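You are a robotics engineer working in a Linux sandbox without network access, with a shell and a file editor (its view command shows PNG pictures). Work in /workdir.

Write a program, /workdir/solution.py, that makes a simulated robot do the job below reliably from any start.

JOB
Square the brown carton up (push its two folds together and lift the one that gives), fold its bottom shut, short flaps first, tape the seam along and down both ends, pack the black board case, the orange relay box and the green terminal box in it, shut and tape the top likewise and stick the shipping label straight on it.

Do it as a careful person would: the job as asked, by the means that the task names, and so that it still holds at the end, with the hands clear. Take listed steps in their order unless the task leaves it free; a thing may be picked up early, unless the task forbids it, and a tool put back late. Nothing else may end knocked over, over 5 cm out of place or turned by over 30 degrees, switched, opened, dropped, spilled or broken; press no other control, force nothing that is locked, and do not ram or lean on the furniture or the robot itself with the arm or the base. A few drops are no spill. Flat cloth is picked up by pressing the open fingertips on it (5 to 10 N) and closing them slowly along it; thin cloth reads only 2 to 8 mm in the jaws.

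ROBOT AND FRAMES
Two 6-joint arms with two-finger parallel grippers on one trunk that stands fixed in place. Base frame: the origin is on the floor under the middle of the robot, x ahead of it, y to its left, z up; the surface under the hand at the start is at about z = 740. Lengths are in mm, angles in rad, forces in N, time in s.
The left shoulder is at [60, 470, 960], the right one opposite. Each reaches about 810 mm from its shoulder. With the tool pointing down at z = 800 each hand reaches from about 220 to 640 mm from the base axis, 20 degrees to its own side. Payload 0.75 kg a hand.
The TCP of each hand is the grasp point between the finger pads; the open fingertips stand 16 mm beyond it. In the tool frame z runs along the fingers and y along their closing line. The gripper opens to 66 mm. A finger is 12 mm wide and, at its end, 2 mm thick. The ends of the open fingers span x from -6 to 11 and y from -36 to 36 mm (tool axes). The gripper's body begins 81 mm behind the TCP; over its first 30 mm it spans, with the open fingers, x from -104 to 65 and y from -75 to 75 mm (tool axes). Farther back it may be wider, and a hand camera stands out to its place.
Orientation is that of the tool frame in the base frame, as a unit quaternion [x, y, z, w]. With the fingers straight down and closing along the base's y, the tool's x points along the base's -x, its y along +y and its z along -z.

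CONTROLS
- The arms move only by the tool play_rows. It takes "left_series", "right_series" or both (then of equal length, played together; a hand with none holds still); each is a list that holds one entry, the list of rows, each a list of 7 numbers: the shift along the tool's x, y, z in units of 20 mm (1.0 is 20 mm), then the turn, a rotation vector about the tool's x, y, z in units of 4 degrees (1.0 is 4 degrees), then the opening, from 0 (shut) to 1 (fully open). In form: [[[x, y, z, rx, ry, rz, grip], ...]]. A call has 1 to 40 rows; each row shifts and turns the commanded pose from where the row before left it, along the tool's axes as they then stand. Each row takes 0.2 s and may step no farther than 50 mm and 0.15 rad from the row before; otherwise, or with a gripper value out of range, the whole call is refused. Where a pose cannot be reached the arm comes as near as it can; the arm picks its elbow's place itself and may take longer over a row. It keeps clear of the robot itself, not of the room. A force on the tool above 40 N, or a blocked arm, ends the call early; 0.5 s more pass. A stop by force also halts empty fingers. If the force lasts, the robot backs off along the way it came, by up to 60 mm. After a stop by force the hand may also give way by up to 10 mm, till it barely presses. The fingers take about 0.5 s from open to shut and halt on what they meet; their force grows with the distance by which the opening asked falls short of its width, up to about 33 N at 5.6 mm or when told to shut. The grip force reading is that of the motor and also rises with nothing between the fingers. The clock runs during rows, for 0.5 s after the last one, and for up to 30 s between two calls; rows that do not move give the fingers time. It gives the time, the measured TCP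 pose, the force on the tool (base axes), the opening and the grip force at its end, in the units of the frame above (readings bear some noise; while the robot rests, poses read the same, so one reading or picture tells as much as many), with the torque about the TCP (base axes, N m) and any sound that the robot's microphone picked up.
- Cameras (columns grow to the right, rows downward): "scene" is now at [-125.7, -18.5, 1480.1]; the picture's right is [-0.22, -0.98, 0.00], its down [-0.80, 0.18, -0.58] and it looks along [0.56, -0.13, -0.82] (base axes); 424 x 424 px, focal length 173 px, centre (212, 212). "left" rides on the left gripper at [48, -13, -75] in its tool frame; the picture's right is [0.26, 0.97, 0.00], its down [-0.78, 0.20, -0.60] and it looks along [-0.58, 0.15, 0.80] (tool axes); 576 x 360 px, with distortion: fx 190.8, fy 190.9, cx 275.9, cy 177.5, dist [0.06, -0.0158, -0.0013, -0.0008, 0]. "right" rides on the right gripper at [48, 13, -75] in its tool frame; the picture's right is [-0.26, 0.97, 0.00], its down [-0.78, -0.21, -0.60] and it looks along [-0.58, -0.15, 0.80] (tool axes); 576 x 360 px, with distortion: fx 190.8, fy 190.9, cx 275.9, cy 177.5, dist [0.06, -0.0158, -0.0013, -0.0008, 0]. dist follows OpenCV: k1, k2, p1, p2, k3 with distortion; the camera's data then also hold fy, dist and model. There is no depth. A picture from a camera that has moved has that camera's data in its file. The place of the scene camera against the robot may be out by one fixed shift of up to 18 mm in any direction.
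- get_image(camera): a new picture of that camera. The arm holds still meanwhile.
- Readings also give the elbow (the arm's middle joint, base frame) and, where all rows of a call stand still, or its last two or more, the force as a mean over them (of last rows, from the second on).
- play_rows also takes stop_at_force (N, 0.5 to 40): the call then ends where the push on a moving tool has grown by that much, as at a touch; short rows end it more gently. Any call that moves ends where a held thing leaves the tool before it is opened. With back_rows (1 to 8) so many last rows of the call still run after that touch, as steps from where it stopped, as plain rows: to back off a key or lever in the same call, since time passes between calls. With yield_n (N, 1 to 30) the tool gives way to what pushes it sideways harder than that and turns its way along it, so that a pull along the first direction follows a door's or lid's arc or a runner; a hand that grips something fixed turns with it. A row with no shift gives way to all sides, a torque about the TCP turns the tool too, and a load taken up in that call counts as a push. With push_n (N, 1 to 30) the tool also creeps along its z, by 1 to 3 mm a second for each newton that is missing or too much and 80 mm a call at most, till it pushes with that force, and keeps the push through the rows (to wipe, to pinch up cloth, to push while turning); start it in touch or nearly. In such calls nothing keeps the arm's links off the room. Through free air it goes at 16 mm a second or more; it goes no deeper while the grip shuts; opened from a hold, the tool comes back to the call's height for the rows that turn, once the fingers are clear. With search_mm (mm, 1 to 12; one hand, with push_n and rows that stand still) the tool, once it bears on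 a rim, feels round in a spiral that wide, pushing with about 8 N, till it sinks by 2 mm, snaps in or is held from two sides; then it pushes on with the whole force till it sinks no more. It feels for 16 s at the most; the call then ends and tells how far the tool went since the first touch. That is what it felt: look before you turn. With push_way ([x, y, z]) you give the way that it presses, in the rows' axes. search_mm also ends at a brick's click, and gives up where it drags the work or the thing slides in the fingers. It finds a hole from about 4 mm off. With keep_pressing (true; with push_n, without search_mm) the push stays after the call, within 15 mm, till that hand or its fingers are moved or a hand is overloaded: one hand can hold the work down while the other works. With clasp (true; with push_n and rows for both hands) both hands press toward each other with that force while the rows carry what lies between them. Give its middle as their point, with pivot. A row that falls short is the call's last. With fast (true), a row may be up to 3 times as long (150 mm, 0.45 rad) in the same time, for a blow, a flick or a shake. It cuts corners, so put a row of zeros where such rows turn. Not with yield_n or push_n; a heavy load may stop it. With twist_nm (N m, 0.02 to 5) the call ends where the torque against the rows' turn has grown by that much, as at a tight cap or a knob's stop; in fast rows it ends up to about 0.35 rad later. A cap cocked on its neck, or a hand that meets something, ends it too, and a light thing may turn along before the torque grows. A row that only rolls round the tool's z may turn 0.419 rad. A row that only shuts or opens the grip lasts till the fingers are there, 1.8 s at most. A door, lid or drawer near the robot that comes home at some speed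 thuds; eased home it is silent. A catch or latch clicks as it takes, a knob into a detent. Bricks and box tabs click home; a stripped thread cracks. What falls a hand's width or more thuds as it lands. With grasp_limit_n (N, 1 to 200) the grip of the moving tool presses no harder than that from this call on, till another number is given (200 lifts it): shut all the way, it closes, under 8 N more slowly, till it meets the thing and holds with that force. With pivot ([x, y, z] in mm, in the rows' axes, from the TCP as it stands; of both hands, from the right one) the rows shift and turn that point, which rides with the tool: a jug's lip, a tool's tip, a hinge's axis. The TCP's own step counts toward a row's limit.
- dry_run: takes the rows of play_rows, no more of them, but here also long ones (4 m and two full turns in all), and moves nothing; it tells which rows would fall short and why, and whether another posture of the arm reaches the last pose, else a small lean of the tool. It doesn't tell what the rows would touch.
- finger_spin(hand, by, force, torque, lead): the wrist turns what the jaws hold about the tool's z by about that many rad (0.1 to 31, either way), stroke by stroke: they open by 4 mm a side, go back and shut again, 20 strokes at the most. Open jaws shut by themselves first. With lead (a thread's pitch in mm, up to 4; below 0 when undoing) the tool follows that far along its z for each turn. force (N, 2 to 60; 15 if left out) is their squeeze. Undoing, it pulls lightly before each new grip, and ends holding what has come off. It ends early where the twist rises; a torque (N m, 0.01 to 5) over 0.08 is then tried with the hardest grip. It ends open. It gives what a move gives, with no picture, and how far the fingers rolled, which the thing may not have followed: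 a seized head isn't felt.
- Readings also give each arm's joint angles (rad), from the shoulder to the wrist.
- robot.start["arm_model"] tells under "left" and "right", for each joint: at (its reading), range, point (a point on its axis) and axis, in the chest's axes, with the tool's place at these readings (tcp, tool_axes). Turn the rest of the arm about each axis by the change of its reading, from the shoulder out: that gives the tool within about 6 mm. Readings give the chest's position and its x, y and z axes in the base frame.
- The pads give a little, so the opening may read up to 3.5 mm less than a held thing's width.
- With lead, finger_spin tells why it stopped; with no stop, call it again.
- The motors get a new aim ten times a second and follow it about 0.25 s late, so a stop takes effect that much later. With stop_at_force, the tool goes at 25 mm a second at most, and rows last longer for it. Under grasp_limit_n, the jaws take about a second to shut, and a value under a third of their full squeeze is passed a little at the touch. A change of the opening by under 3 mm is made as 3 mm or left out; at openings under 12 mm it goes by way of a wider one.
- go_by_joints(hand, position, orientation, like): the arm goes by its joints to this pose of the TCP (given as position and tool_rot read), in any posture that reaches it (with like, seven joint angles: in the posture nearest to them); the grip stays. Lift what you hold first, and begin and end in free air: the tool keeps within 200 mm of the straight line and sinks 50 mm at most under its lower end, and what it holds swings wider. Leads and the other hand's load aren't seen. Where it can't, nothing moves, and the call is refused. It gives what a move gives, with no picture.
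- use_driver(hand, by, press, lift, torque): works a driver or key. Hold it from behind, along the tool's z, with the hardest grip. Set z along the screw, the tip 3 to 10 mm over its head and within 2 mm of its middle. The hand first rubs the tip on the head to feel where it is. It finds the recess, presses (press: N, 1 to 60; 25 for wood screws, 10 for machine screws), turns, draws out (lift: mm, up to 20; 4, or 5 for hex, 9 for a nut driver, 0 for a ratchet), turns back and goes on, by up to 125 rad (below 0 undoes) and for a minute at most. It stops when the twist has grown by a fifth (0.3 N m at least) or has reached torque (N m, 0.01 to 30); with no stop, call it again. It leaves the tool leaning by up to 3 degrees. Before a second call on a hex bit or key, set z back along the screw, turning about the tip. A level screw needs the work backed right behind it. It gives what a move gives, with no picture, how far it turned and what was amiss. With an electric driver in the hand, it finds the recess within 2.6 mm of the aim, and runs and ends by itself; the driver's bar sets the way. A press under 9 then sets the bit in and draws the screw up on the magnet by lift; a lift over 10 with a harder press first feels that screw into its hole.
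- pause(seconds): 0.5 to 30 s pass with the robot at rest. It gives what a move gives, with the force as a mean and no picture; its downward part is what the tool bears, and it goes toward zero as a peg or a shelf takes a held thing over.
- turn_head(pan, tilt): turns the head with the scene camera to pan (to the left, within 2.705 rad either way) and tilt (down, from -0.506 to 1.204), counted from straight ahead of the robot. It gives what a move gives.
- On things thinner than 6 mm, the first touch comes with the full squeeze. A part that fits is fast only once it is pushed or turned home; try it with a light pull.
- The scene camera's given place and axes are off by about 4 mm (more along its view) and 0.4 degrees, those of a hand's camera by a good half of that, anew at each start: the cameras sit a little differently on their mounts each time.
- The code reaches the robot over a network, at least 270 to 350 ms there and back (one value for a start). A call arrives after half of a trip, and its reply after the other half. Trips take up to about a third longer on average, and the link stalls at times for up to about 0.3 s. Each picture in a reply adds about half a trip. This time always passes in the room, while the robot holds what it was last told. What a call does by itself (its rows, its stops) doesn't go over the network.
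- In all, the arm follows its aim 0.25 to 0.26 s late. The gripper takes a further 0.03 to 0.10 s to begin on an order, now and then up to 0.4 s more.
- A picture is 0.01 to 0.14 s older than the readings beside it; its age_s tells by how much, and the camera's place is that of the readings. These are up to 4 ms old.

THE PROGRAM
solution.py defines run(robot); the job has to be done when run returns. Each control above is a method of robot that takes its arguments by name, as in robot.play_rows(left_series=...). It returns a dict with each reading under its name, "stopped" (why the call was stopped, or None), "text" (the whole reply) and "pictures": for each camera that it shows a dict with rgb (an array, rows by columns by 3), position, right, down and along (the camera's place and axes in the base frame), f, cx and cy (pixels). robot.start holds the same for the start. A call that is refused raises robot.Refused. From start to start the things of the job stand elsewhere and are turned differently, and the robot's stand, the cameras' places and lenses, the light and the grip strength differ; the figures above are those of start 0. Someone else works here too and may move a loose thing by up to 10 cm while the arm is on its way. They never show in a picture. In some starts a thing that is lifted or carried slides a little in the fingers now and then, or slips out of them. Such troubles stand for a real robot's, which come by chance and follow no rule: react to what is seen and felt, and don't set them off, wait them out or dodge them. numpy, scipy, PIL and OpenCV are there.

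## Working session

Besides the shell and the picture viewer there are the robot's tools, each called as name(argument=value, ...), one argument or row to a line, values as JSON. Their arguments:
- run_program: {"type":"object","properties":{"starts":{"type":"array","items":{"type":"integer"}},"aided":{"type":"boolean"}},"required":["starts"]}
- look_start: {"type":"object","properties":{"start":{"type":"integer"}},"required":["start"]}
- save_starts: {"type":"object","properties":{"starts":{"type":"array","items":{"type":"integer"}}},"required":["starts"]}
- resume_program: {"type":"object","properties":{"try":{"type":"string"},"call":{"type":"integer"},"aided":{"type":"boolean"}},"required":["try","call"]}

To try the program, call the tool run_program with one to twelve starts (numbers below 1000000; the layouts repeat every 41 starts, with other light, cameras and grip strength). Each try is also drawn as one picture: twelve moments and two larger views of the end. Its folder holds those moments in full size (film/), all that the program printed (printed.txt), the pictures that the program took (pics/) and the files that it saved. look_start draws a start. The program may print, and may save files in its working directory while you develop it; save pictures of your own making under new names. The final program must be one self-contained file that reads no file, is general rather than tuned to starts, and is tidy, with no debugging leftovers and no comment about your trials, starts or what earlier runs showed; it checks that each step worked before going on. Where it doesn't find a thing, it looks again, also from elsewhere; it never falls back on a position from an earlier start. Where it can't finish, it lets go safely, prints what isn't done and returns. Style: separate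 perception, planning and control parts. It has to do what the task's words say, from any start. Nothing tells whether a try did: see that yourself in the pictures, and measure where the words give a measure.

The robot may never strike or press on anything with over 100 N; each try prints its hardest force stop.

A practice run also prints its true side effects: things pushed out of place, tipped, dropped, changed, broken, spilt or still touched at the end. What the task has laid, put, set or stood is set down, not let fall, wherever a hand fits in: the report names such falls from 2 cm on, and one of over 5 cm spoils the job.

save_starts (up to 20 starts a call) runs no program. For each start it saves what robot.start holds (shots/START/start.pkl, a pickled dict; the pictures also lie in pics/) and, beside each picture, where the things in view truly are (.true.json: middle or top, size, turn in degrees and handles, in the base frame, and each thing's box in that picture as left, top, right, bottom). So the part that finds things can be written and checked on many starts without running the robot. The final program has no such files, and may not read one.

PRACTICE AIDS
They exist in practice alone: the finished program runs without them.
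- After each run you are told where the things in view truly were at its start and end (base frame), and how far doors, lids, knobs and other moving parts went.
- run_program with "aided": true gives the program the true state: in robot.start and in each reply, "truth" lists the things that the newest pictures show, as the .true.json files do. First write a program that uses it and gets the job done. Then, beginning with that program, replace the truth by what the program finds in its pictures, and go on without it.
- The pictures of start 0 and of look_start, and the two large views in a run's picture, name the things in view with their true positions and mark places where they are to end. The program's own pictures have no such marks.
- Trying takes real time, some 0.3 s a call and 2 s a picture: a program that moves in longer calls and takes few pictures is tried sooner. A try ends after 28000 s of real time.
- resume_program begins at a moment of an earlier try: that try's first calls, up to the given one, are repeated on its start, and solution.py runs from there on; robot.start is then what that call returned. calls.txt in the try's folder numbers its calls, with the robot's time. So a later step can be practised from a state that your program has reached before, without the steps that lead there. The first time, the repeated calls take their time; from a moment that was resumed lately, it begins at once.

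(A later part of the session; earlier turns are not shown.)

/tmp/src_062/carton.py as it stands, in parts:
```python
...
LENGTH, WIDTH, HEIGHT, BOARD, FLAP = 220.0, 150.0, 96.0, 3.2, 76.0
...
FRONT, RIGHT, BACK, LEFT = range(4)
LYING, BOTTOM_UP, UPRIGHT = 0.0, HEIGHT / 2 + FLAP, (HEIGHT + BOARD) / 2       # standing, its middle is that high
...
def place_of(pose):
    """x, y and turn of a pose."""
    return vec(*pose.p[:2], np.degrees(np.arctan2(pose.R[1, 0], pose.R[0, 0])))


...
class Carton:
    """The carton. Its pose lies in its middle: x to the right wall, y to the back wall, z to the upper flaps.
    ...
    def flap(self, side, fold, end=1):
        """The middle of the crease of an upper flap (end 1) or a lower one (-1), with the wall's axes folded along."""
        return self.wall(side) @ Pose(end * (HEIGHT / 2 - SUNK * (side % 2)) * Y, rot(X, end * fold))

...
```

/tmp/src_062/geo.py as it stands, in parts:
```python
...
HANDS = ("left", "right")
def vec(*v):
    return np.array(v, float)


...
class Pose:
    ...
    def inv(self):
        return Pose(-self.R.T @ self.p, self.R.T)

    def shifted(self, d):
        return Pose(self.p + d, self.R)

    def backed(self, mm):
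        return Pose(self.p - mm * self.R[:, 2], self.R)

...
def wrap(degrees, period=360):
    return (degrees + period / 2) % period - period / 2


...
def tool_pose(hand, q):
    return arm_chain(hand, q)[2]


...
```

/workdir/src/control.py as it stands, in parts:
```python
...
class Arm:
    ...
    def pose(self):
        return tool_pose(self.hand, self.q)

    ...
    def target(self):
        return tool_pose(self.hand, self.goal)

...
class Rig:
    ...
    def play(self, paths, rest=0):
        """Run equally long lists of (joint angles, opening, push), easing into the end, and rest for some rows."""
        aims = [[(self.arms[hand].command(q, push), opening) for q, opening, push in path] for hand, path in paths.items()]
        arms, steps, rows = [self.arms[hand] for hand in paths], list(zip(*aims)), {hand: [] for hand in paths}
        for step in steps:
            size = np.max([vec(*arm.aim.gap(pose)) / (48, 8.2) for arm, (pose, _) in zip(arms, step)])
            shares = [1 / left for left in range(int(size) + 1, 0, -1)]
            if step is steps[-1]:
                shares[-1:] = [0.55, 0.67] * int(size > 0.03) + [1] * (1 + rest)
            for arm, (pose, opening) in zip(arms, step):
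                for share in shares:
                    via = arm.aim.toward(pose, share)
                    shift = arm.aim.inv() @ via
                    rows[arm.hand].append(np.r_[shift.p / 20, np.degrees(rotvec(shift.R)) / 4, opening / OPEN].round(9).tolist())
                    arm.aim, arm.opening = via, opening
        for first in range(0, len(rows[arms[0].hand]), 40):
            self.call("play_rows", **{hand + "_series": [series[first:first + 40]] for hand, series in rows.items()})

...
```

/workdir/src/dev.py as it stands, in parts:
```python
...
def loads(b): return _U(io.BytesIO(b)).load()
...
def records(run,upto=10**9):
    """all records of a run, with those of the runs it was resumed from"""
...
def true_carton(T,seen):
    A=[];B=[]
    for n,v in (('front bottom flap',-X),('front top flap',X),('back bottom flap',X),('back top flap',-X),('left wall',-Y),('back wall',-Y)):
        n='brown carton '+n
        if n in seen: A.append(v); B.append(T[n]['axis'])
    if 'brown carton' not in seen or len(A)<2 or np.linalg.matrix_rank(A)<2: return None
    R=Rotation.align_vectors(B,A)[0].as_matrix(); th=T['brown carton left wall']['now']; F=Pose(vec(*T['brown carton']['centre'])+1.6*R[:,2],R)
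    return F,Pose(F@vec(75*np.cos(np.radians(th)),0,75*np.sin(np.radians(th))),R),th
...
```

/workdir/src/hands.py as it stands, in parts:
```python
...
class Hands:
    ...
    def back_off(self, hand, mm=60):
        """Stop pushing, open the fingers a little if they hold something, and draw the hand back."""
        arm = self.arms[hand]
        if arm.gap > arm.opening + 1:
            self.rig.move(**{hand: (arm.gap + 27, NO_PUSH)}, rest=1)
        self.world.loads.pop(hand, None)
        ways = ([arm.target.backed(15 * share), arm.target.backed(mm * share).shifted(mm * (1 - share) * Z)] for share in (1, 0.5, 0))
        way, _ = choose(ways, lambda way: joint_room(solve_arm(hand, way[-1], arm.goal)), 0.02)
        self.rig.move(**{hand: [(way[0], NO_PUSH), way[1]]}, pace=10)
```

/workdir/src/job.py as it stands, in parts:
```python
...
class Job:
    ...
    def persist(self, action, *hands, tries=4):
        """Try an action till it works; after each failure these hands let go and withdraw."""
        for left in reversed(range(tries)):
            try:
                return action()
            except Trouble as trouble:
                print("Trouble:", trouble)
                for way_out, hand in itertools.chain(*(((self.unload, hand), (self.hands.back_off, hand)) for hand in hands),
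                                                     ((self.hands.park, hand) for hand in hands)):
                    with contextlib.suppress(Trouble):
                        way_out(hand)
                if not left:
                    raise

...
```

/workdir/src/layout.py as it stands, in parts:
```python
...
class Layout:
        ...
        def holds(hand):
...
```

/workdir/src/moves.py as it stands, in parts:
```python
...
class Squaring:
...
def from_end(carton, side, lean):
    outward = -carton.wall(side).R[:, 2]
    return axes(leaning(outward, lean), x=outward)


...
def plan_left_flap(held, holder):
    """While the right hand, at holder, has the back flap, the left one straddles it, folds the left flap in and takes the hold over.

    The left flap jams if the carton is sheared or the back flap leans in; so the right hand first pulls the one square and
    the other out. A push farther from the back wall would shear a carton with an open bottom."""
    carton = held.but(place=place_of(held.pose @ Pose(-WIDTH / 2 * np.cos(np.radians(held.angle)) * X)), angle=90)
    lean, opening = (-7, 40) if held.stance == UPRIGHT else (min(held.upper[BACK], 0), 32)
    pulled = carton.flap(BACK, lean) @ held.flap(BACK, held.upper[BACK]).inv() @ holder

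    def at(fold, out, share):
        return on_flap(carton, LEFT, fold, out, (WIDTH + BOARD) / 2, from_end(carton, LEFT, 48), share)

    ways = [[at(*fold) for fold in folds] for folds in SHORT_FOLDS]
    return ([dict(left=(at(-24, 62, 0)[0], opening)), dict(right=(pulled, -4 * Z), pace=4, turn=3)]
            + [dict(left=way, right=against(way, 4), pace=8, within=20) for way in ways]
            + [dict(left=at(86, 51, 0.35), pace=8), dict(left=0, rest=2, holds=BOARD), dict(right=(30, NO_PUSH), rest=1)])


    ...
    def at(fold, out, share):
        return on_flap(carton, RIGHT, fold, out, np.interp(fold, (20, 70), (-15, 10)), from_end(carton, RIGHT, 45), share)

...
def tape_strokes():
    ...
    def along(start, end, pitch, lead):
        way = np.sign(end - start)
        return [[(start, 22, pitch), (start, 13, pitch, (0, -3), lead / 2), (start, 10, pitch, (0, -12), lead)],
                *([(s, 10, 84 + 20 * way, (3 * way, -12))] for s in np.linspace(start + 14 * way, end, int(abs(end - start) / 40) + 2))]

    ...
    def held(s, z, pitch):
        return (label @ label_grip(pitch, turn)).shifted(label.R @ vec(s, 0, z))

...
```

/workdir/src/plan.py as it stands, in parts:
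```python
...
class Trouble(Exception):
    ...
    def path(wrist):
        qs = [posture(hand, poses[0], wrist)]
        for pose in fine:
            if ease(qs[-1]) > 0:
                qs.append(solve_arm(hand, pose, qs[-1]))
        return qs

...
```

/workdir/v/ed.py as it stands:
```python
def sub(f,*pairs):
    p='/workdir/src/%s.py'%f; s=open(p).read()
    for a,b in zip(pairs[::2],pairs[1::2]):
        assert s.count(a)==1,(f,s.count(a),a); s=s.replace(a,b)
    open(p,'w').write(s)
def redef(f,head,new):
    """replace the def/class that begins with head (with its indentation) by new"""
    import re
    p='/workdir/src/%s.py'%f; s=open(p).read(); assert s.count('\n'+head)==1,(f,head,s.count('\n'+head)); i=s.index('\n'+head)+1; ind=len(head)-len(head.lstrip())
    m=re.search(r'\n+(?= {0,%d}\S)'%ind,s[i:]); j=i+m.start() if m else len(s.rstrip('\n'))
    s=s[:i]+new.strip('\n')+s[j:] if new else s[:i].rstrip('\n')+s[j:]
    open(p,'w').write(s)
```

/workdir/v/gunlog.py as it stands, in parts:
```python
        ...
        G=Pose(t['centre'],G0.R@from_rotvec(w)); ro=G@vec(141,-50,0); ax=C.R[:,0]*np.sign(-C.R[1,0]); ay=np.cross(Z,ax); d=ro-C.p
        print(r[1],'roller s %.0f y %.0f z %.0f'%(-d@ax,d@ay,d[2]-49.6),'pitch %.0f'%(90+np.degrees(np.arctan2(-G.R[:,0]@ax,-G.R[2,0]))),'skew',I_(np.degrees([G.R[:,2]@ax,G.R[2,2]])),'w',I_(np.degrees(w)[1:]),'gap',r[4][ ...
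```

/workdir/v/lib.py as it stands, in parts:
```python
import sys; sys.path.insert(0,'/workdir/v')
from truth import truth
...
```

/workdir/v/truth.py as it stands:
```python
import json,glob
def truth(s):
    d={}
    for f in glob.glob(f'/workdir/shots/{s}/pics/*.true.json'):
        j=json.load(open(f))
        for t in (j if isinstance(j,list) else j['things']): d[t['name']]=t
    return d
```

```bash
cd /workdir && cat > /tmp/t2.py <<'E'
import sys; sys.path.insert(0,'/workdir/v')
from lib import *
import re
def go(run):
    T={}; out=[]; step=None; arms=None; k=0; prev=0
    for r in records(run):
        if r[0]=='step':
            step=r[2]; arms=loads(r[3])[0]; k=0; prev=0
            if step in(4,11): out.append('\n   '+'BT'[step==11])
        if r[0]=='call' and r[2]=='play_rows' and step in (4,11) and k<4:
            rep=r[4]; tr={t['name']:t for t in rep.get('truth') or []}; T.update(tr)
            if 'left_series' in r[3] and 'right_series' in r[3] and rep['left_finger_gap']>20 and rep['right_finger_gap']<6 and k<3:
                k+=1; q=np.delete(np.array(rep['left_joint angles']),2)+arms['left']['zero']; P=tool_pose('left',q)
                tc=true_carton(T,set(T))
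                if not tc: continue
                F,B,th=tc; tip=P@vec(2,0,16); d=(F.inv()@tip)[2]
                name='brown carton left %s flap'%('bottom' if step==4 else 'top')
                out.append('d%.0f w%.0f f%.0f |'%(150*np.sin(np.radians(th))+1.6-d+rep['left_finger_gap']/2,th,T[name]['now']))
    print(run,' '.join(out).replace('\n',''))
for run in ['68_%d'%s for s in (0,1,2,3,6,9,12,13,14,17)]+['66_%d'%s for s in (4,7,9,10,11)]: go(run)
E
timeout 500 python3 /tmp/t2.py
```

```text
68_0    B d11 w86 f34 | d9 w89 f66 | d11 w87 f98 |
68_1    B d13 w86 f32 | d11 w89 f66 | d12 w89 f98 |    T d170 w89 f30 | d171 w89 f64 | d170 w89 f100 |
68_2    B d12 w86 f32 | d10 w91 f64 | d14 w87 f97 |    T d174 w88 f35 | d175 w88 f67 | d179 w88 f89 |
68_3    B d12 w86 f32 | d10 w90 f65 | d12 w87 f98 |    T d173 w88 f34 | d174 w88 f68 | d175 w88 f90 |
68_6    B d1 w84 f23 | d1 w79 f33 | d1 w78 f43 |
68_9    B d10 w85 f32 | d10 w87 f65 | d10 w87 f98 |    T d172 w89 f33 | d172 w89 f66 | d173 w89 f98 |
68_12    B d15 w86 f33 | d13 w90 f68 | d16 w90 f100 |    T d169 w88 f34 | d170 w88 f67 | d171 w88 f91 |
68_13    B d3 w86 f36 | d3 w87 f67 | d3 w87 f91 |    T d169 w88 f36 | d170 w88 f68 | d170 w88 f87 |
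68_14    B d16 w87 f31 | d16 w87 f66 | d17 w87 f98 |    T d167 w90 f30 | d166 w90 f64 | d166 w90 f100 |
68_17    B d5 w86 f34 | d3 w87 f63 | d7 w87 f100 |    T d171 w88 f33 | d172 w88 f67 | d171 w88 f99 |
66_4    B d11 w95 f33 | d12 w93 f65 | d13 w92 f98 |    T d174 w89 f32 | d175 w89 f67 | d174 w89 f99 |
66_7    B d14 w86 f33 | d11 w91 f65 | d11 w91 f98 |    T d171 w89 f33 | d171 w89 f66 | d171 w89 f100 |
66_9    B d2 w84 f22 | d2 w81 f40 | d1 w80 f51 |
66_10    B d3 w85 f35 | d2 w87 f68 | d4 w87 f100 |    T d175 w88 f2 | d175 w88 f2 | d178 w88 f2 |
66_11    B d6 w86 f32 | d6 w87 f65 | d7 w87 f98 |    T d173 w90 f31 | d173 w90 f64 | d172 w90 f98 |
```

```bash
cd /workdir && cat > /tmp/t2.py <<'E'
import sys; sys.path.insert(0,'/workdir/v')
from lib import *
def go(run):
    T={}; out=[]; step=None; arms=None; k=0
    for r in records(run):
        if r[0]=='step':
            step=r[2]; arms=loads(r[3])[0]; k=0
        if r[0]=='eye' and r[2]=='carton': st=loads(r[6]); est=st[2].carton; hold=tool_pose('right',st[0]['right']['goal']); holdm=tool_pose('right',st[0]['right']['q_read']+st[0]['right']['zero'])
        if r[0]=='call' and r[2]=='play_rows' and step in (4,11) and k<1:
            rep=r[4]; tr={t['name']:t for t in rep.get('truth') or []}; T.update(tr)
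            if 'left_series' in r[3] and 'right_series' in r[3] and rep['left_finger_gap']>20 and rep['right_finger_gap']<6:
                k+=1; P={h:tool_pose(h,np.delete(np.array(rep[h+'_joint angles']),2)+arms[h]['zero'])@vec(2,0,16) for h in HANDS}
                F,B,th=true_carton(T,set(T))
                d={h:(150*np.sin(np.radians(th))+1.6-(F.inv()@P[h])[2]) if step==4 else (F.inv()@P[h])[2]+1.6 for h in HANDS}
                off=[(est.flap(BACK,est.upper[BACK]).inv()@(H@vec(2,0,16)))[2] for H in (hold,holdm)]
                out.append('%s dL %+.0f dR %+.0f off %+.1f %+.1f est %.0f yawerr %.1f |'%('BT'[step==11],d['left'],d['right'],*off,est.upper[BACK],wrap(est.place[2]-place_of(B)[2],180)))
    print(run,' '.join(out))
for run in ['68_%d'%s for s in (0,1,2,3,6,9,12,13,14,17)]+['66_%d'%s for s in (4,7,9,10,11)]: go(run)
E
timeout 500 python3 /tmp/t2.py
```

```text
68_0 B dL -5 dR -3 off +2.6 -0.6 est 4 yawerr 0.4 |
68_1 B dL -3 dR +0 off +3.0 +2.4 est 1 yawerr -0.9 | T dL +3 dR -4 off -1.0 -0.6 est -0 yawerr -0.8 |
68_2 B dL -4 dR -4 off -1.9 -1.4 est 1 yawerr 0.6 | T dL -1 dR -9 off -0.8 -0.6 est 3 yawerr 0.4 |
68_3 B dL -4 dR -5 off -1.5 -2.5 est 1 yawerr 0.5 | T dL -0 dR -10 off -2.3 -2.5 est 3 yawerr -0.3 |
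68_6 B dL -15 dR -1 off +5.2 +4.3 est 3 yawerr -2.0 |
68_9 B dL -6 dR -3 off +0.8 +0.1 est 4 yawerr -1.1 | T dL +1 dR -8 off -1.2 -1.6 est 5 yawerr -0.4 |
68_12 B dL -1 dR +1 off +1.3 +0.4 est 0 yawerr -0.0 | T dL +4 dR -4 off +1.6 -0.0 est 0 yawerr 0.1 |
68_13 B dL -13 dR -2 off +5.3 +5.0 est 3 yawerr -2.4 | T dL +4 dR -7 off -1.9 +0.0 est 4 yawerr -0.1 |
68_14 B dL +0 dR +3 off -3.1 -0.3 est 0 yawerr -0.9 | T dL +6 dR -2 off +0.6 -1.4 est 1 yawerr -0.5 |
68_17 B dL -11 dR -2 off +2.0 +4.0 est 2 yawerr -1.7 | T dL +2 dR -7 off +1.2 -1.0 est 4 yawerr 0.2 |
66_4 B dL -4 dR -6 off -4.7 -3.1 est 3 yawerr -0.2 | T dL -5 dR -2 off +0.1 -0.6 est 4 yawerr 0.4 |
66_7 B dL -2 dR -2 off +0.1 -1.5 est 1 yawerr 0.0 | T dL -2 dR +1 off -0.3 -0.9 est 3 yawerr -0.3 |
66_9 B dL -14 dR -1 off +0.5 +1.3 est 3 yawerr -1.5 |
66_10 B dL -13 dR -9 off -4.7 -2.2 est 2 yawerr -0.8 | T dL -6 dR -6 off -3.2 -1.7 est 4 yawerr 0.9 |
66_11 B dL -10 dR -4 off -0.1 +0.6 est 2 yawerr -0.3 | T dL -4 dR -3 off +1.4 +0.1 est 3 yawerr 0.1 |
```

```bash
cd /workdir && cat > /tmp/e.py <<'E'
import sys; sys.path.insert(0,'v')
from ed import *
sub('moves','''    lean, opening = (-7, 40) if held.stance == UPRIGHT else (min(held.upper[BACK], 0), 32)''','''    lean, inward = (-7, 0) if held.stance == UPRIGHT else (min(held.upper[BACK], 0), 3)''',
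'''(WIDTH + BOARD) / 2, from_end(carton, LEFT, 48), share)''','''(WIDTH + BOARD) / 2 - inward, from_end(carton, LEFT, 48), share)''',
'''at(-24, 62, 0)[0], opening))''','''at(-24, 62, 0)[0], 40))''',
'''(3 * way, -12))] for s in''','''(1.5 + 4.5 * way, -12))] for s in''')
sub('hands','''        ways = ([arm.target.backed(15 * share), arm.target.backed(mm * share).shifted(mm * (1 - share) * Z)] for share in (1, 0.5, 0))''',
'''        ways = ([arm.pose.backed(15 * share), arm.pose.backed(mm * share).shifted(mm * (1 - share) * Z)] for share in (1, 0.5, 0))''')
sub('job','''                print("Trouble:", trouble)
''','''                print("Trouble:", trouble)
                hands = sorted(hands, key=lambda hand: self.rig.arms[hand].holds(BOARD))
''','''after each failure these hands let go and withdraw."""''','''after each failure these hands let go and withdraw, one that holds the carton last."""''')
E
python3 /tmp/e.py; python3 - <<'E'
import sys; sys.path.insert(0,'/workdir/v')
from lib import *
c=Carton(vec(385,-160,-65),BOTTOM_UP,90)
print(c.pose.inv()@(c.flap(LEFT,0)@vec(76,0,0)))
E
./lg 68_3 338 362 2>/dev/null | grep -v "auto pic" | cut -c1-200 | head -16; ./lg 68_3 520 560 2>/dev/null | grep -v "auto pic" | sed -E 's/\|(black|green|orange)[^A-Z]*//g' | cut -c1-150 | head -44
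```

```text
[-111.6   76.    44.4]
06:36:52
== 068_start3
#338 L(306 -64 848) e(-3 -1 -2)1 F(-7 14 4) R(391 -313 851) e(2 -2 1)0 F(10 -10 -7)
#339 L(306 -64 864) e(-3 -1 -1)0 F(0 -1 -10) R(391 -312 865) e(1 -1 1)0 F(11 -8 -8) |carton (272 -208 880) y-71 t90
#340 L(316 -91 887) e(-2 1 -1)0 F(-7 19 5) R(401 -339 888) e(1 -0 0)0 F(-4 -8 4) |carton (292 -232 844) y-70 t45
#341 L(321 -110 833) e(-0 0 -1)0 F(-6 16 6) R(402 -356 833) e(-1 -1 0)1 F(-5 -7 4) |carton (342 -236 755) y-71 t2
#342 L(316 -112 855) e(-0 -0 0)0 F(1 1 -9) R(399 -358 855) e(1 -1 0)1 F(13 -10 -8) |carton (396 -219 785) y-73 t45
#343 L(310 -113 831) e(2 1 13)12 F(-6 16 5) R(390 -359 820) e(1 1 2)1 F(7 -9 1) |carton (418 -210 792) y-73 t78
!#344 L(309 -114 831) e(1 1 27)11 R(390 -360 813) e(1 0 9)0 left hand out of reach, approached as far as the arm can: row 2 (row 2: the arm would meet the robot's body; short by 3.0 mm and 0.0 rad)
! at play:1821 < move:1844 < perform:2019 < turn_over:2455
! Trouble: a move ended early: it was out of reach
#348 R(407 -400 827) e(-2 15 -1)3 |carton (425 -211 790) y-73 t90
#349 L(289 -66 860) e(-0 -8 15)2
#350 R(325 -487 1267) e(1 9 -1)3
#351 J R(314 -494 1262) e(-10 2 -5)3
#352 L(468 521 1369) e(-5 10 -3)2
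06:36:52
== 068_start3
#520 R(463 -224 944) e(-2 2 2)0
#521 scene
*521 carton up (354 -190 -71) a91 (-35 0 -1 92) err(1 -3 -1 0) a89 f0.64 s0.45 f0.64
#522 R(463 -224 945) e(-1 2 3)0
#523 R(419 -328 900) e(1 -1 1)0
#524 R(419 -327 900) e(1 -0 1)1
#525 L(405 -105 859) e(-2 -1 3)0 F(-2 5 -1) g2.5 R(395 -278 898) e(1 -1 0)0 F(11 -4 -1) RT=28 
#526 L(401 -107 859) e(-7 -3 3)1 F(-4 6 -1) g2.5 R(376 -261 883) e(5 -4 3)1 F(12 -1 2) RT=53 
#527 L(400 -108 858) e(-7 -3 3)1 F(1 -3 -0) g2.5 R(367 -259 847) e(0 -0 0)0 F(2 0 7) RT=98
#528 L(391 -112 855) e(-5 -4 2)1 F(-1 2 12) g3.0 FT=33 LT=87
#529 R(387 -318 911) e(-2 1 0)0 RT=83
#530 scene
*530 carton up (354 -190 -71) a90 (-35 90 38 92) err(12 -4 -0 5) a89 NO f0.54 s0.37 f0.27
#531 R(325 -499 1267) e(1 -2 -1)1
#532 scene
*532 carton up (354 -190 -71) a90 (-35 90 38 92) err(12 -4 -0 5) a89 NO f0.54 s0.36 f0.22
#533 R(324 -499 1269) e(0 -2 1)0
#534 R(408 -103 996) e(-1 -1 1)0
#535 right
*535 carton up (354 -190 -71) a90 (-35 90 38 92) err(12 -4 -0 5) a89 NO f0.48 s0.17 f0.03
#536 R(408 -103 995) e(-1 -1 -0)0
#537 R(420 -366 976) e(2 0 2)0
#538 right
*538 carton up (354 -190 -71) a90 (-35 90 38 92) err(12 -4 -0 5) a89 NO f0.32 s0.13 f0.00
#539 R(419 -366 976) e(1 -0 2)0
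#540 R(420 -567 977) e(2 -0 3)1
#541 right
*541 carton up (354 -190 -71) a90 (-35 90 38 92) err(12 -4 -0 5) a89 NO f0.00 s0.02 f0.00
#542 R(326 -498 1268) e(2 -1 1)0
! at find:2116 < find_carton:2148 < folded:2362 < shut:2370
! Trouble: the carton is not to be seen
#543 R(287 -494 1314) e(2 -1 0)0
#544 L(397 -108 852) e(0 0 -0)0 FT=17 LT=98 RT=77
#545 L(357 -74 883) e(-2 -1 -2)0 |carton (391 -123 810) y-63 t98 LT=87 
#546 R(325 -496 1269) e(1 0 1)0
#547 L(324 496 1268) e(0 -1 0)1 |carton (429 -104 790) y-73 t90 
@11 fold its top shut (#547, 1315 s, cpu 66)
#548 scene 
*548 carton up (358 -130 -73) a91 (-36 45 5 45) f0.11 s0.38 f0.74
#549 scene
*549 carton up (358 -130 -73) a91 (-36 45 4 45) f0.76
#550 R(325 -497 1269) e(1 -1 1)0
```

```bash
cd /workdir && ls && cat mk && cat src/ORDER && wc -l src/*.py
```

```text
__pycache__
cal
exp
lc
lg
lgg
mk
pics
runs
shots
solution.py
src
src_old
start0
tr
v
#!/usr/bin/env python3
"""mk [RUN STEP [CALL]] [stop=N] [exp=file] | mk final"""
import sys,os,subprocess,time
os.chdir('/workdir'); a=[x for x in sys.argv[1:] if '=' not in x]; k=dict(x.split('=') for x in sys.argv[1:] if '=' in x)
text='\n\n'.join(open('src/%s.py'%f).read() for f in open('src/ORDER').read().split())
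if a!=['final']:
    text+='\n\n'+open('src/dev.py').read()+(open(k['exp']).read() if 'exp' in k else ''); args=''
    if a:
        g={}; exec(compile(text,'x','exec'),g); d=os.path.basename(g['run_dir'](a[0]))
        n=[r[1] for r in g['records'](d) if r[0]=='step' and r[2]==int(a[1])][-1]
        args=',%r,%s,%s'%(d,a[1],a[2] if len(a)>2 else n); print('resume',d,'call',a[2] if len(a)>2 else n)
    text+='\ndef run(robot): dev_run(robot%s,stop=%s)\n'%(args,k.get('stop'))
open('solution.py','w').write(text); compile(text,'solution.py','exec'); print(time.strftime('%T'),len(text.split('\n')),'lines')
head geo carton things body vision see plan moves layout control eyes hands job
    31 src/body.py
    60 src/carton.py
   167 src/control.py
   169 src/dev.py
    90 src/eyes.py
   151 src/geo.py
    69 src/hands.py
    10 src/head.py
   498 src/job.py
   289 src/layout.py
   460 src/moves.py
   229 src/plan.py
   163 src/see.py
    66 src/things.py
   236 src/vision.py
  2688 total
```

```bash
cd /workdir && cat src/job.py
```

```text
# ---------------------------------------------------------------- control: the job
class Job:
    """The steps of the job. Each looks first, so that it can be tried again from whatever state a failure has left."""

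    def __init__(self, robot):
        self.rig, self.world = Rig(robot), World()
        self.eyes, self.hands = Eyes(self.rig, self.world), Hands(self.rig, self.world)
        self.left, self.right = self.rig.arms.values()
        self.layout = None
        self.gun_home = self.gun_rest = None       # where the gun belongs, and where it rests while the job lasts
        self.gun_roll = 0
        self.fold_rise = 2.0                       # how far above the right fold's crease to aim; lower, the carton tilts as a whole
        self.rise = 0.0                            # how much higher than thought the roller has felt the carton's top to be
        self.taken_from = None                     # where the box in a hand came from

    def steps(self):
        return ([("find the carton and learn the arms", self.calibrate), ("find the other things", self.survey),
                 ("square the carton up", self.square_up), ("stand it bottom up", self.stand_up),
                 ("fold its bottom shut", self.shut), ("tape its bottom", self.tape), ("turn it over", self.turn_over),
                 ("open it wide", self.open_wide)] + [(f"pack the {name}", functools.partial(self.pack, name)) for name in BOXES]
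                + [("fold its top shut", self.shut), ("tape its top", self.tape), ("put the tape gun back", self.put_gun_back),
                   ("stick the label on", self.stick_label), ("clear the hands", lambda: self.hands.park(*HANDS))])

    def run(self):
        steps = self.steps()
        for index, (_, step) in enumerate(steps):
            try:
                self.persist(step, "right", "left")
            except Trouble:
                return print("Not done:", "; ".join(what for what, _ in steps[index:]))
        print("The carton is packed, taped and labelled.")

    def persist(self, action, *hands, tries=4):
        """Try an action till it works; after each failure these hands let go and withdraw, one that holds the carton last."""
        for left in reversed(range(tries)):
            try:
                return action()
            except Trouble as trouble:
                print("Trouble:", trouble)
                hands = sorted(hands, key=lambda hand: self.rig.arms[hand].holds(BOARD))
                for way_out, hand in itertools.chain(*(((self.unload, hand), (self.hands.back_off, hand)) for hand in hands),
                                                     ((self.hands.park, hand) for hand in hands)):
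                    with contextlib.suppress(Trouble):
                        way_out(hand)
                if not left:
                    raise

    def unload(self, hand):
        """Set down what a hand still holds."""
        shape, grip = self.world.loads.get(hand, (None, None))
        if shape is GUN and self.right.gap > 12:
            for rise in (90, 40, 0):
                with contextlib.suppress(Trouble):
                    self.rig.move(right=(self.right.target.shifted(rise * Z), GUN_WEIGHT), pace=8)
                    return self.lay_gun_down()
        elif isinstance(shape, Box) and self.rig.arms[hand].holds(shape.size[1]):
            self.rig.move(**{hand: self.rig.arms[hand].target.shifted(50 * Z)}, pace=10)
            self.set_box_down(hand, shape, self.taken_from)

    # ---- looking for things
    def find(self, name, spot, hands):
        """Look till spot(view) has found it: with the scene camera, again with these hands out of the way, then with theirs."""
        if spot(self.rig.look("scene")):
            return
        self.hands.park(*hands)
        if spot(self.rig.look("scene")):
            return
        for hand in hands:
            for aside in (0, 250, 450):
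                middle = vec(450, -100 - SENSE[hand] * aside, BENCH)
                if (self.hands.point_camera(hand, middle + lattice((-130, 130, 2), (-130, 130, 2), (0, 0, 1)), middle + vec(-60, 0, 330))
                        and spot(self.rig.look(hand))):
                    return self.hands.park(hand)
            self.hands.park(hand)
        raise Trouble(f"the {name} is not to be seen")

    def idle(self):
        """The hands that neither hold nor press anything."""
        return [hand for hand, arm in self.rig.arms.items()
                if not (hand in self.world.loads or arm.push.any() or arm.gap > arm.opening + 1)]

    def find_thing(self, shape):
        self.find(shape.name, lambda view: self.eyes.thing(view, shape), self.idle())
        return self.world.places[shape]

    def find_box(self, name):
        """Find a box, and give the shape in which it lies. A lost one may lie any way up, which only a close look tells."""
        if box := self.world.box(name):
            with contextlib.suppress(Trouble):
                self.find_thing(box)
                return box
            del self.world.places[box]
        self.find(name, lambda view: self.eyes.thing(view, *BOXES[name]), self.idle())
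        box = self.world.box(name)
        pose = self.world.places[box]
        for hand in sorted(self.idle(), key=lambda hand: SENSE[hand] * (pose.p[1] + 60)):
            if self.hands.point_camera(hand, pose @ points_on(box.hull), pose @ (210 * Z)):
                seen = self.eyes.thing(self.rig.look(hand), *BOXES[name])
                self.hands.park(hand)
                if seen:
                    break
        return self.world.box(name)

    def find_carton(self, *guesses, give=5.0):
        guesses = guesses or [self.world.carton]
        self.world.carton = guesses[0]
        self.find("carton", lambda view: self.eyes.carton(view, guesses, give), self.idle())
        return self.world.carton

    def find_lying(self, likeliest):
        return self.find_carton(likeliest, *(likeliest.but(angle=angle) for angle in (30, 2, 60, 80, 15, 45, 100)), give=8)

    def find_flaps(self):
        """Find the standing carton, whose upper flaps have sprung back as far as they have been folded."""
        carton = sprung(self.world.carton)
        front, right, _, left = carton.upper
        return self.find_carton(carton, *(carton.but(upper=(front, right, back, left)) for back in (5, 48) if front > 40))

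    def aim(self, planner, look):
        """Go to where a plan begins and look again, till what it is for is seen where the plan has it. Gives the plan."""
        plan = planner()
        for _ in range(4):
            self.hands.approach(plan)
            look()
            plan = planner()
            if all((vec(*self.rig.arms[hand].target.gap(course(plan, hand)[0][0])) < (20, 12)).all() for hand in HANDS if hand in plan[0]):
                return plan
        raise Trouble("a thing does not stay in its place")

    def aim_at(self, shape, hand, planner):
        return self.aim(lambda: planner(self.world.places[shape]), lambda: self.eyes.closely(shape, hand) or self.find_thing(shape))

    def aim_at_carton(self, planner):
        return self.aim(lambda: planner(self.world.carton), self.find_carton)

    def calibrate(self):
        self.hands.park(*HANDS)
        self.find("flat carton", self.eyes.flat_carton, HANDS)
        views = self.eyes.views(["scene"], Carton)
        for hand in HANDS:
            for q in calibration_postures(hand, self.world.carton, self.hands.obstacles(hand)):
                self.hands.travel(hand, q, margin=50, rest=1)
                views += self.eyes.views([hand], Carton)
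            self.hands.park(hand)
        self.eyes.calibrate(views)

    def survey(self):
        self.find_carton()
        for shape in [FEEDER, GUN] + [shapes[0] for shapes in reversed(BOXES.values())]:
            self.find_thing(shape)
        self.hands.park(*HANDS)
        self.eyes.bench()
        self.layout = Layout(self.world)

    # ---- small things
    def pick_box(self, hand, box, grip):
        """Take a box with that grip, or the same from its other end if it has been turned."""
        first = self.world.places[box]

        def planner(pose):
            self.taken_from = pose @ Pose(R=rot(Z, 180 * int(pose.R[:, 0] @ first.R[:, 0] < 0)))
            if pose.gap(first)[0] > 12 and grasp_merit(hand, self.taken_from @ grip, self.world.blocks(box)) < -0.5:
                raise Trouble(f"the {box.name} is out of the {hand} hand's reach")
            return plan_picking(hand, box, self.taken_from, grip)

        self.hands.perform(self.aim_at(box, hand, planner))
        self.world.loads[hand] = box, grip
        del self.world.places[box]

    def set_box_down(self, hand, box, goal):
        self.hands.run(plan_placing(hand, box, goal, self.world.loads[hand][1]))
        del self.world.loads[hand]
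        self.world.places[box] = goal

    def nudge(self, box):
        pose, (plan, goal) = self.world.places[box], self.layout.choose_nudge(box)
        self.hands.approach(plan)
        if self.find_thing(box).gap(pose)[0] < 10:
            self.hands.perform(plan[1:])
            self.world.places[box] = goal
        self.hands.park(*self.idle())

    def move_box(self, name, choose_move, good):
        """Move a box, from hand to hand if need be, till its place is good. Gives its shape."""
        for _ in range(6):
            box = self.find_box(name)
            pose = self.world.places[box]
            if good(box, pose):
                return box
            if not pick_merit(box, pose, self.world.blocks(box) + self.layout.fixed):
                self.nudge(box)
                continue
            move = choose_move(box)
            if move is None:
                break
            hand, grip, goal = move
            self.pick_box(hand, box, grip)
            self.set_box_down(hand, box, goal)
            self.hands.park(hand)
        raise Trouble(f"there is no good place for the {name}")

    def make_room(self, cloud):
        """Move the gun and the boxes out of a cloud of points."""
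        if room_for(GUN, self.find_thing(GUN), cloud) < 12:
            self.slide_gun(self.layout.choose_gun_rest(self.world.places[GUN], np.vstack([cloud, self.layout.taken])))
        for name in sorted(filter(self.world.box, BOXES), key=lambda name: -self.world.places[self.world.box(name)].p[1]):
            self.persist(lambda: self.move_box(name, lambda box: self.layout.choose_parking(box, cloud),
                                               lambda box, pose: room_for(box, pose, cloud) > 10), *HANDS, tries=3)

    def grasp_gun(self, planner):
        """The plan for a move of the gun, with the hand at its beginning."""
        plan = self.aim_at(GUN, "right", planner)
        self.gun_home = self.gun_home or self.world.places[GUN]
        return plan

    def slide_gun(self, goal):
        for _ in range(3):
            mm, degrees = self.find_thing(GUN).gap(goal)
            if mm < 15 and degrees < 6:
                return
            self.hands.perform(self.grasp_gun(lambda gun: plan_gun_sliding(gun, goal)))
            self.world.places[GUN] = goal
            self.hands.park("right")
        raise Trouble("the tape gun does not slide to its place")

    def take_gun(self):
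        self.slide_gun(self.layout.choose_gun_rest(self.find_thing(GUN), self.layout.taken))
        self.gun_roll, _ = choose_gun_roll(self.world.places[GUN], self.world.carton)
        plan = self.grasp_gun(lambda gun: plan_gun_grasp(gun, self.gun_roll) + plan_gun_lifting(gun, self.world.carton))
        self.hands.perform(plan[:-2])
        self.gun_rest = self.world.places.pop(GUN)
        self.world.loads["right"] = GUN, GUN_GRIP
        self.hands.perform(plan[-2:])

    def lay_gun_down(self):
        self.hands.perform(plan_gun_laying(self.gun_rest, self.world.carton, self.gun_roll))
        del self.world.loads["right"]
        self.world.places[GUN] = self.gun_rest

    def put_gun_back(self):
        self.slide_gun(self.gun_home)

    # ---- the carton
    def drag(self):
        """Drag the flat carton to where it can be squared."""
        for _ in range(8):
            flat = self.find_carton()
            if self.layout.suits(flat):
                return self.make_room(squaring_sweep(flat, self.layout.work))
            plan, goal = self.layout.choose_drag(flat)
            self.make_room(low(sweep(plan), shifting_sweep(flat, flat.place, goal.place)))
            self.hands.approach(plan)
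            if self.find_carton().pose.gap(flat.pose)[0] < 15:
                self.hands.perform(plan[1:])
                self.world.carton = goal
            self.hands.park(*HANDS)
        raise Trouble("the flat carton does not come to its place")

    def square_up(self):
        def planner(carton):
            if carton.angle < 10 and not self.layout.suits(carton):
                raise Trouble("the flat carton has been moved")
            return Squaring(carton).plan()

        if self.find_lying(self.world.carton).angle < 10:
            self.drag()
        if self.world.carton.angle < 76:
            self.aim_at_carton(planner)
            self.hands.perform(Squaring(self.world.carton).feeling())
            felt = self.right.pose.p[2] - self.right.target.p[2]
            self.push_folds(Squaring(self.world.carton, felt + self.fold_rise))
            self.hands.park("left")
            self.find_lying(squared(self.world.carton))
        if abs(self.world.carton.angle - 90) > 14:
            raise Trouble(f"the carton's corner stands at {self.world.carton.angle:.0f} degrees")

    def push_folds(self, squaring):
        def excess():
            """How much farther apart than planned the hands are."""
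            return self.left.pose.gap(self.right.pose)[0] - self.left.target.gap(self.right.target)[0]

        self.hands.perform(squaring.gripping())
        before = excess()
        if before < -20:
            self.fold_rise = max(self.fold_rise - 1.5, -1)
            raise Trouble("a fingertip has missed its fold")
        self.hands.perform(squaring.opening())
        if not -20 < excess() - before < 7:
            self.fold_rise = min(self.fold_rise + 1.2, 4.5)
            self.hands.perform(squaring.giving_up())
            raise Trouble("the carton does not give")
        self.hands.perform(squaring.finishing())

    def stand_up(self):
        carton = self.world.carton
        standing = carton.but(place=self.layout.work, stance=BOTTOM_UP)
        if self.find_carton(carton, standing).stance == LYING:
            self.hands.perform(self.aim_at_carton(lambda lying: plan_standing(lying, standing)))
            if self.find_carton(standing, carton).stance == LYING:
                raise Trouble("the carton still lies")

    def bring_carton(self, place, *pinch):
        """Bring the standing carton to a place by its back flap; it is left held with that pinch."""
        taken = pinch
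        for _ in range(7):
            carton = self.find_carton()
            goal = carton.but(place=place)
            if not self.right.holds(BOARD):
                taken = choose_pinch(carton, goal, pinch)
                self.hands.perform(self.aim_at_carton(lambda carton: plan_pinching(carton, *taken)))
            elif (vec(*carton.pose.gap(goal.pose)) > (12, 4)).any():
                self.hands.perform(plan_shifting(carton, self.right.target, goal))
                self.world.carton = goal
            elif taken != pinch:
                self.hands.back_off("right")
            else:
                return carton
        raise Trouble("the carton does not come to its place")

    def shut(self):
        """Fold the upper flaps in, the short ones first; the left hand is left pressing the long ones down."""
        def folded(**flaps):
            upper = dict(zip(("front", "right", "back", "left"), self.world.carton.upper)) | flaps
            return self.find_carton(self.world.carton.but(angle=90, upper=tuple(upper.values())), give=2)

        if self.find_flaps().upper[BACK] > 35:
            return self.hold_shut()
        pinch = (25, 52, 1) if self.world.carton.stance == BOTTOM_UP else (20, 45, -1)
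        self.hands.run(plan_left_flap(self.bring_carton(self.layout.work, *pinch), self.right.target))
        self.hands.back_off("right", 50)
        self.hands.run(plan_right_flap(folded(left=92, back=0), self.left.target))
        self.hands.run(plan_front_flap(folded(right=90, back=38), self.left.target))
        if not self.gap_covered():
            raise Trouble("the front flap is not down")
        self.hands.run(plan_back_flap(folded(front=90, back=15)))
        self.hands.back_off("right", 90)
        folded(back=90)
        self.check_shut()

    def hold_shut(self):
        self.hands.perform(self.aim_at_carton(plan_holding))
        self.check_shut()

    def gap_covered(self):
        """Whether the front flap is seen to cover the gap between the short ones."""
        gap = self.world.carton.top @ lattice((-16, 24, 5), (-55, -35, 3), (0, 0, 1))
        return not self.eyes.share("scene", gap, "lit card", Carton) < 0.5

    def check_shut(self):
        if abs(self.left.pose.p[2] - self.left.target.p[2]) > 15 or not self.gap_covered():
            raise Trouble("the flaps do not lie flat")

    def tape(self):
        """Tape the seam, and once more if the tape shows gaps."""
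        for _ in range(2):
            self.lay_strips()
            cover = self.tape_cover()
            if cover > 0.9:
                return
        if cover < 0.6:
            raise Trouble("the tape does not cover the seam and both ends")

    def lay_strips(self):
        if not self.left.push.any():
            self.find_flaps()
            self.hold_shut()
        self.persist(self.take_gun, "right", tries=3)
        self.find_carton(self.world.carton.but(upper=SHUT_FLAPS), give=2)
        for way, legs in tape_strokes():
            if way:
                self.rise = 0.0
                self.roll([way])
            else:
                self.hands.back_off("left", 75)
                self.hands.run(plan_steadying(self.find_carton(give=2), BACK))
            if legs:
                self.make_stroke(legs, afresh=bool(way))
        self.hands.back_off("left", 75)
        self.lay_gun_down()

    def roll(self, legs):
        """Take the roller through some legs. Where it presses on the top, the soft arm tells how high that is."""
        for leg in legs:
            self.hands.perform(plan_rolling(self.world.carton, self.world.loads["right"][1], [leg], self.rise))
            if self.right.push[2] < -4:
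                self.rise = np.clip(self.rise + 0.7 * (self.right.pose.p[2] - self.right.target.p[2]), -9, 4)

    def make_stroke(self, legs, afresh):
        """Make a stroke with the gun, afresh or without setting it down anew; and again if no tape is heard to come off the roll."""
        for _ in range(3):
            if afresh:
                self.eyes.gun_grip()
                self.eyes.carton(self.rig.look("scene"), [self.world.carton], 2)
                self.roll([legs[0][:1]])
                self.rig.settle("right")
            self.rig.heard = ""
            self.roll(legs if afresh else legs[2:])
            if "rip" in self.rig.heard:
                return
            self.roll([legs[0][:1]])
            afresh = True
        raise Trouble("the tape does not take")

    def tape_cover(self):
        """The least share that the tape is seen to cover of the seam and of either end."""
        carton = self.find_carton(give=2)
        seam, *ends = tape_spots(carton)
        shares = [1.0, self.eyes.share("scene", seam, "tape", Carton)]
        for hand, spots in zip(HANDS, ends):
            if self.hands.point_camera(hand, spots, carton.top @ vec(240 * SENSE[hand], 0, 40)):
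                shares.append(self.eyes.share(hand, spots, "tape", Carton))
        return np.nanmin(shares)

    def turn_over(self):
        if self.find_stance() == BOTTOM_UP:
            self.make_room(turning_sweep(self.world.carton))
            self.hands.perform(self.aim_at_carton(lambda carton: plan_turning(carton, turned_over(carton))))
            self.world.carton = turned_over(self.world.carton)
            if self.find_stance() == BOTTOM_UP:
                raise Trouble("the carton has not turned over")

    def find_stance(self):
        """Which way up the carton with the taped bottom stands. Its outline is the same either way, but the tape tells."""
        self.hands.park(*HANDS)
        bottom_up = self.find_carton().but(stance=BOTTOM_UP, upper=SHUT_FLAPS)
        taped = self.eyes.share("scene", tape_spots(bottom_up)[0], "lit tape", Carton)
        if taped > 0.5:
            self.world.carton = bottom_up
        elif taped < 0.2 and self.world.carton.stance == BOTTOM_UP:
            self.world.carton = bottom_up.but(stance=UPRIGHT, upper=OPEN_FLAPS)
        return self.world.carton.stance

    def open_wide(self):
        """Bend the front flap out, and bring the carton to where the right hand can reach into it."""
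        self.hands.park("left")
        if self.find_carton().upper[FRONT] > -15:
            self.hands.run(plan_splaying(self.bring_carton(self.layout.work, -30, 25, -1)))
            self.world.carton = self.world.carton.but(upper=(SPLAYED, 0, 0, 0))
            self.hands.park("left")
        if self.bring_carton(self.layout.pack, -30, 25, -1).upper[FRONT] > -15:
            raise Trouble("the front flap does not stay out")
        self.hands.back_off("right")

    def pack(self, name):
        def packing(box, pose):
            return choose_packing_grip(box, pose, self.world.blocks(box) + self.layout.fixed)

        if self.find_carton().pose.gap(self.world.carton.but(place=self.layout.pack).pose)[0] > 30:
            self.open_wide()
        if not self.world.box(name) and self.is_packed(name):
            return
        box = self.move_box(name, self.layout.choose_handing, lambda box, pose: packing(box, pose)[1] > 3)
        grip = packing(box, self.world.places[box])[0]
        self.pick_box("right", box, grip)
        self.hands.perform(self.aim_at_carton(lambda carton: plan_packing(carton, box, grip)))
        del self.world.loads["right"]
        if not self.is_packed(name) and self.eyes.thing(self.rig.look("scene"), *BOXES[name]):
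            raise Trouble(f"the {name} is not in the carton")

    def is_packed(self, name):
        """Whether the right hand's camera shows a box's paint in the carton."""
        inside = self.world.carton.pose @ lattice((-102, 102, 52), (-68, 68, 35), (-18, -18, 1))
        seen = (self.hands.point_camera("right", inside[::37], self.world.carton.top @ (200 * Z))
                and self.eyes.share("right", inside, BOXES[name][0].paint) > 0.02)
        self.hands.park("right")
        return seen

    def stick_label(self):
        if not self.label_cover() > 0.4:
            turn = self.take_label()
            plan = plan_label_laying(label_goal(self.find_carton()), turn)
            self.hands.approach(plan, ["right"])
            self.hands.perform(plan)
        self.hands.run(plan_steadying(self.world.carton, FRONT))
        self.hands.run(plan_label_pressing(label_goal(self.world.carton)))
        self.hands.back_off("left")
        if self.label_cover() < 0.6:
            raise Trouble("the label is not on the carton")

    def take_label(self):
        """Draw a label from the feeder. Gives the left hand's turn on it."""
        carton, feeder = self.world.carton, self.find_thing(FEEDER)
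        turn, _ = choose_label_turn(feeder, carton, carton.blocks())
        plan = self.aim(lambda: plan_label_taking(self.world.places[FEEDER], turn) + plan_label_laying(label_goal(carton), turn),
                        lambda: self.find_thing(FEEDER))
        self.hands.perform(plan[:len(plan_label_taking(feeder, turn))])
        if self.eyes.share("left", self.left.pose @ label_grip(15, turn).inv() @ label_spots(0.4), "print") < 0.2:
            raise Trouble("there is no label in the fingers")
        return turn

    def label_cover(self):
        """The share of the label's place on the carton that shows it."""
        self.hands.park(*HANDS)
        return self.eyes.share("scene", label_goal(self.find_carton()) @ label_spots(0.75), "print", Carton)


def run(robot):
    Job(robot).run()
```

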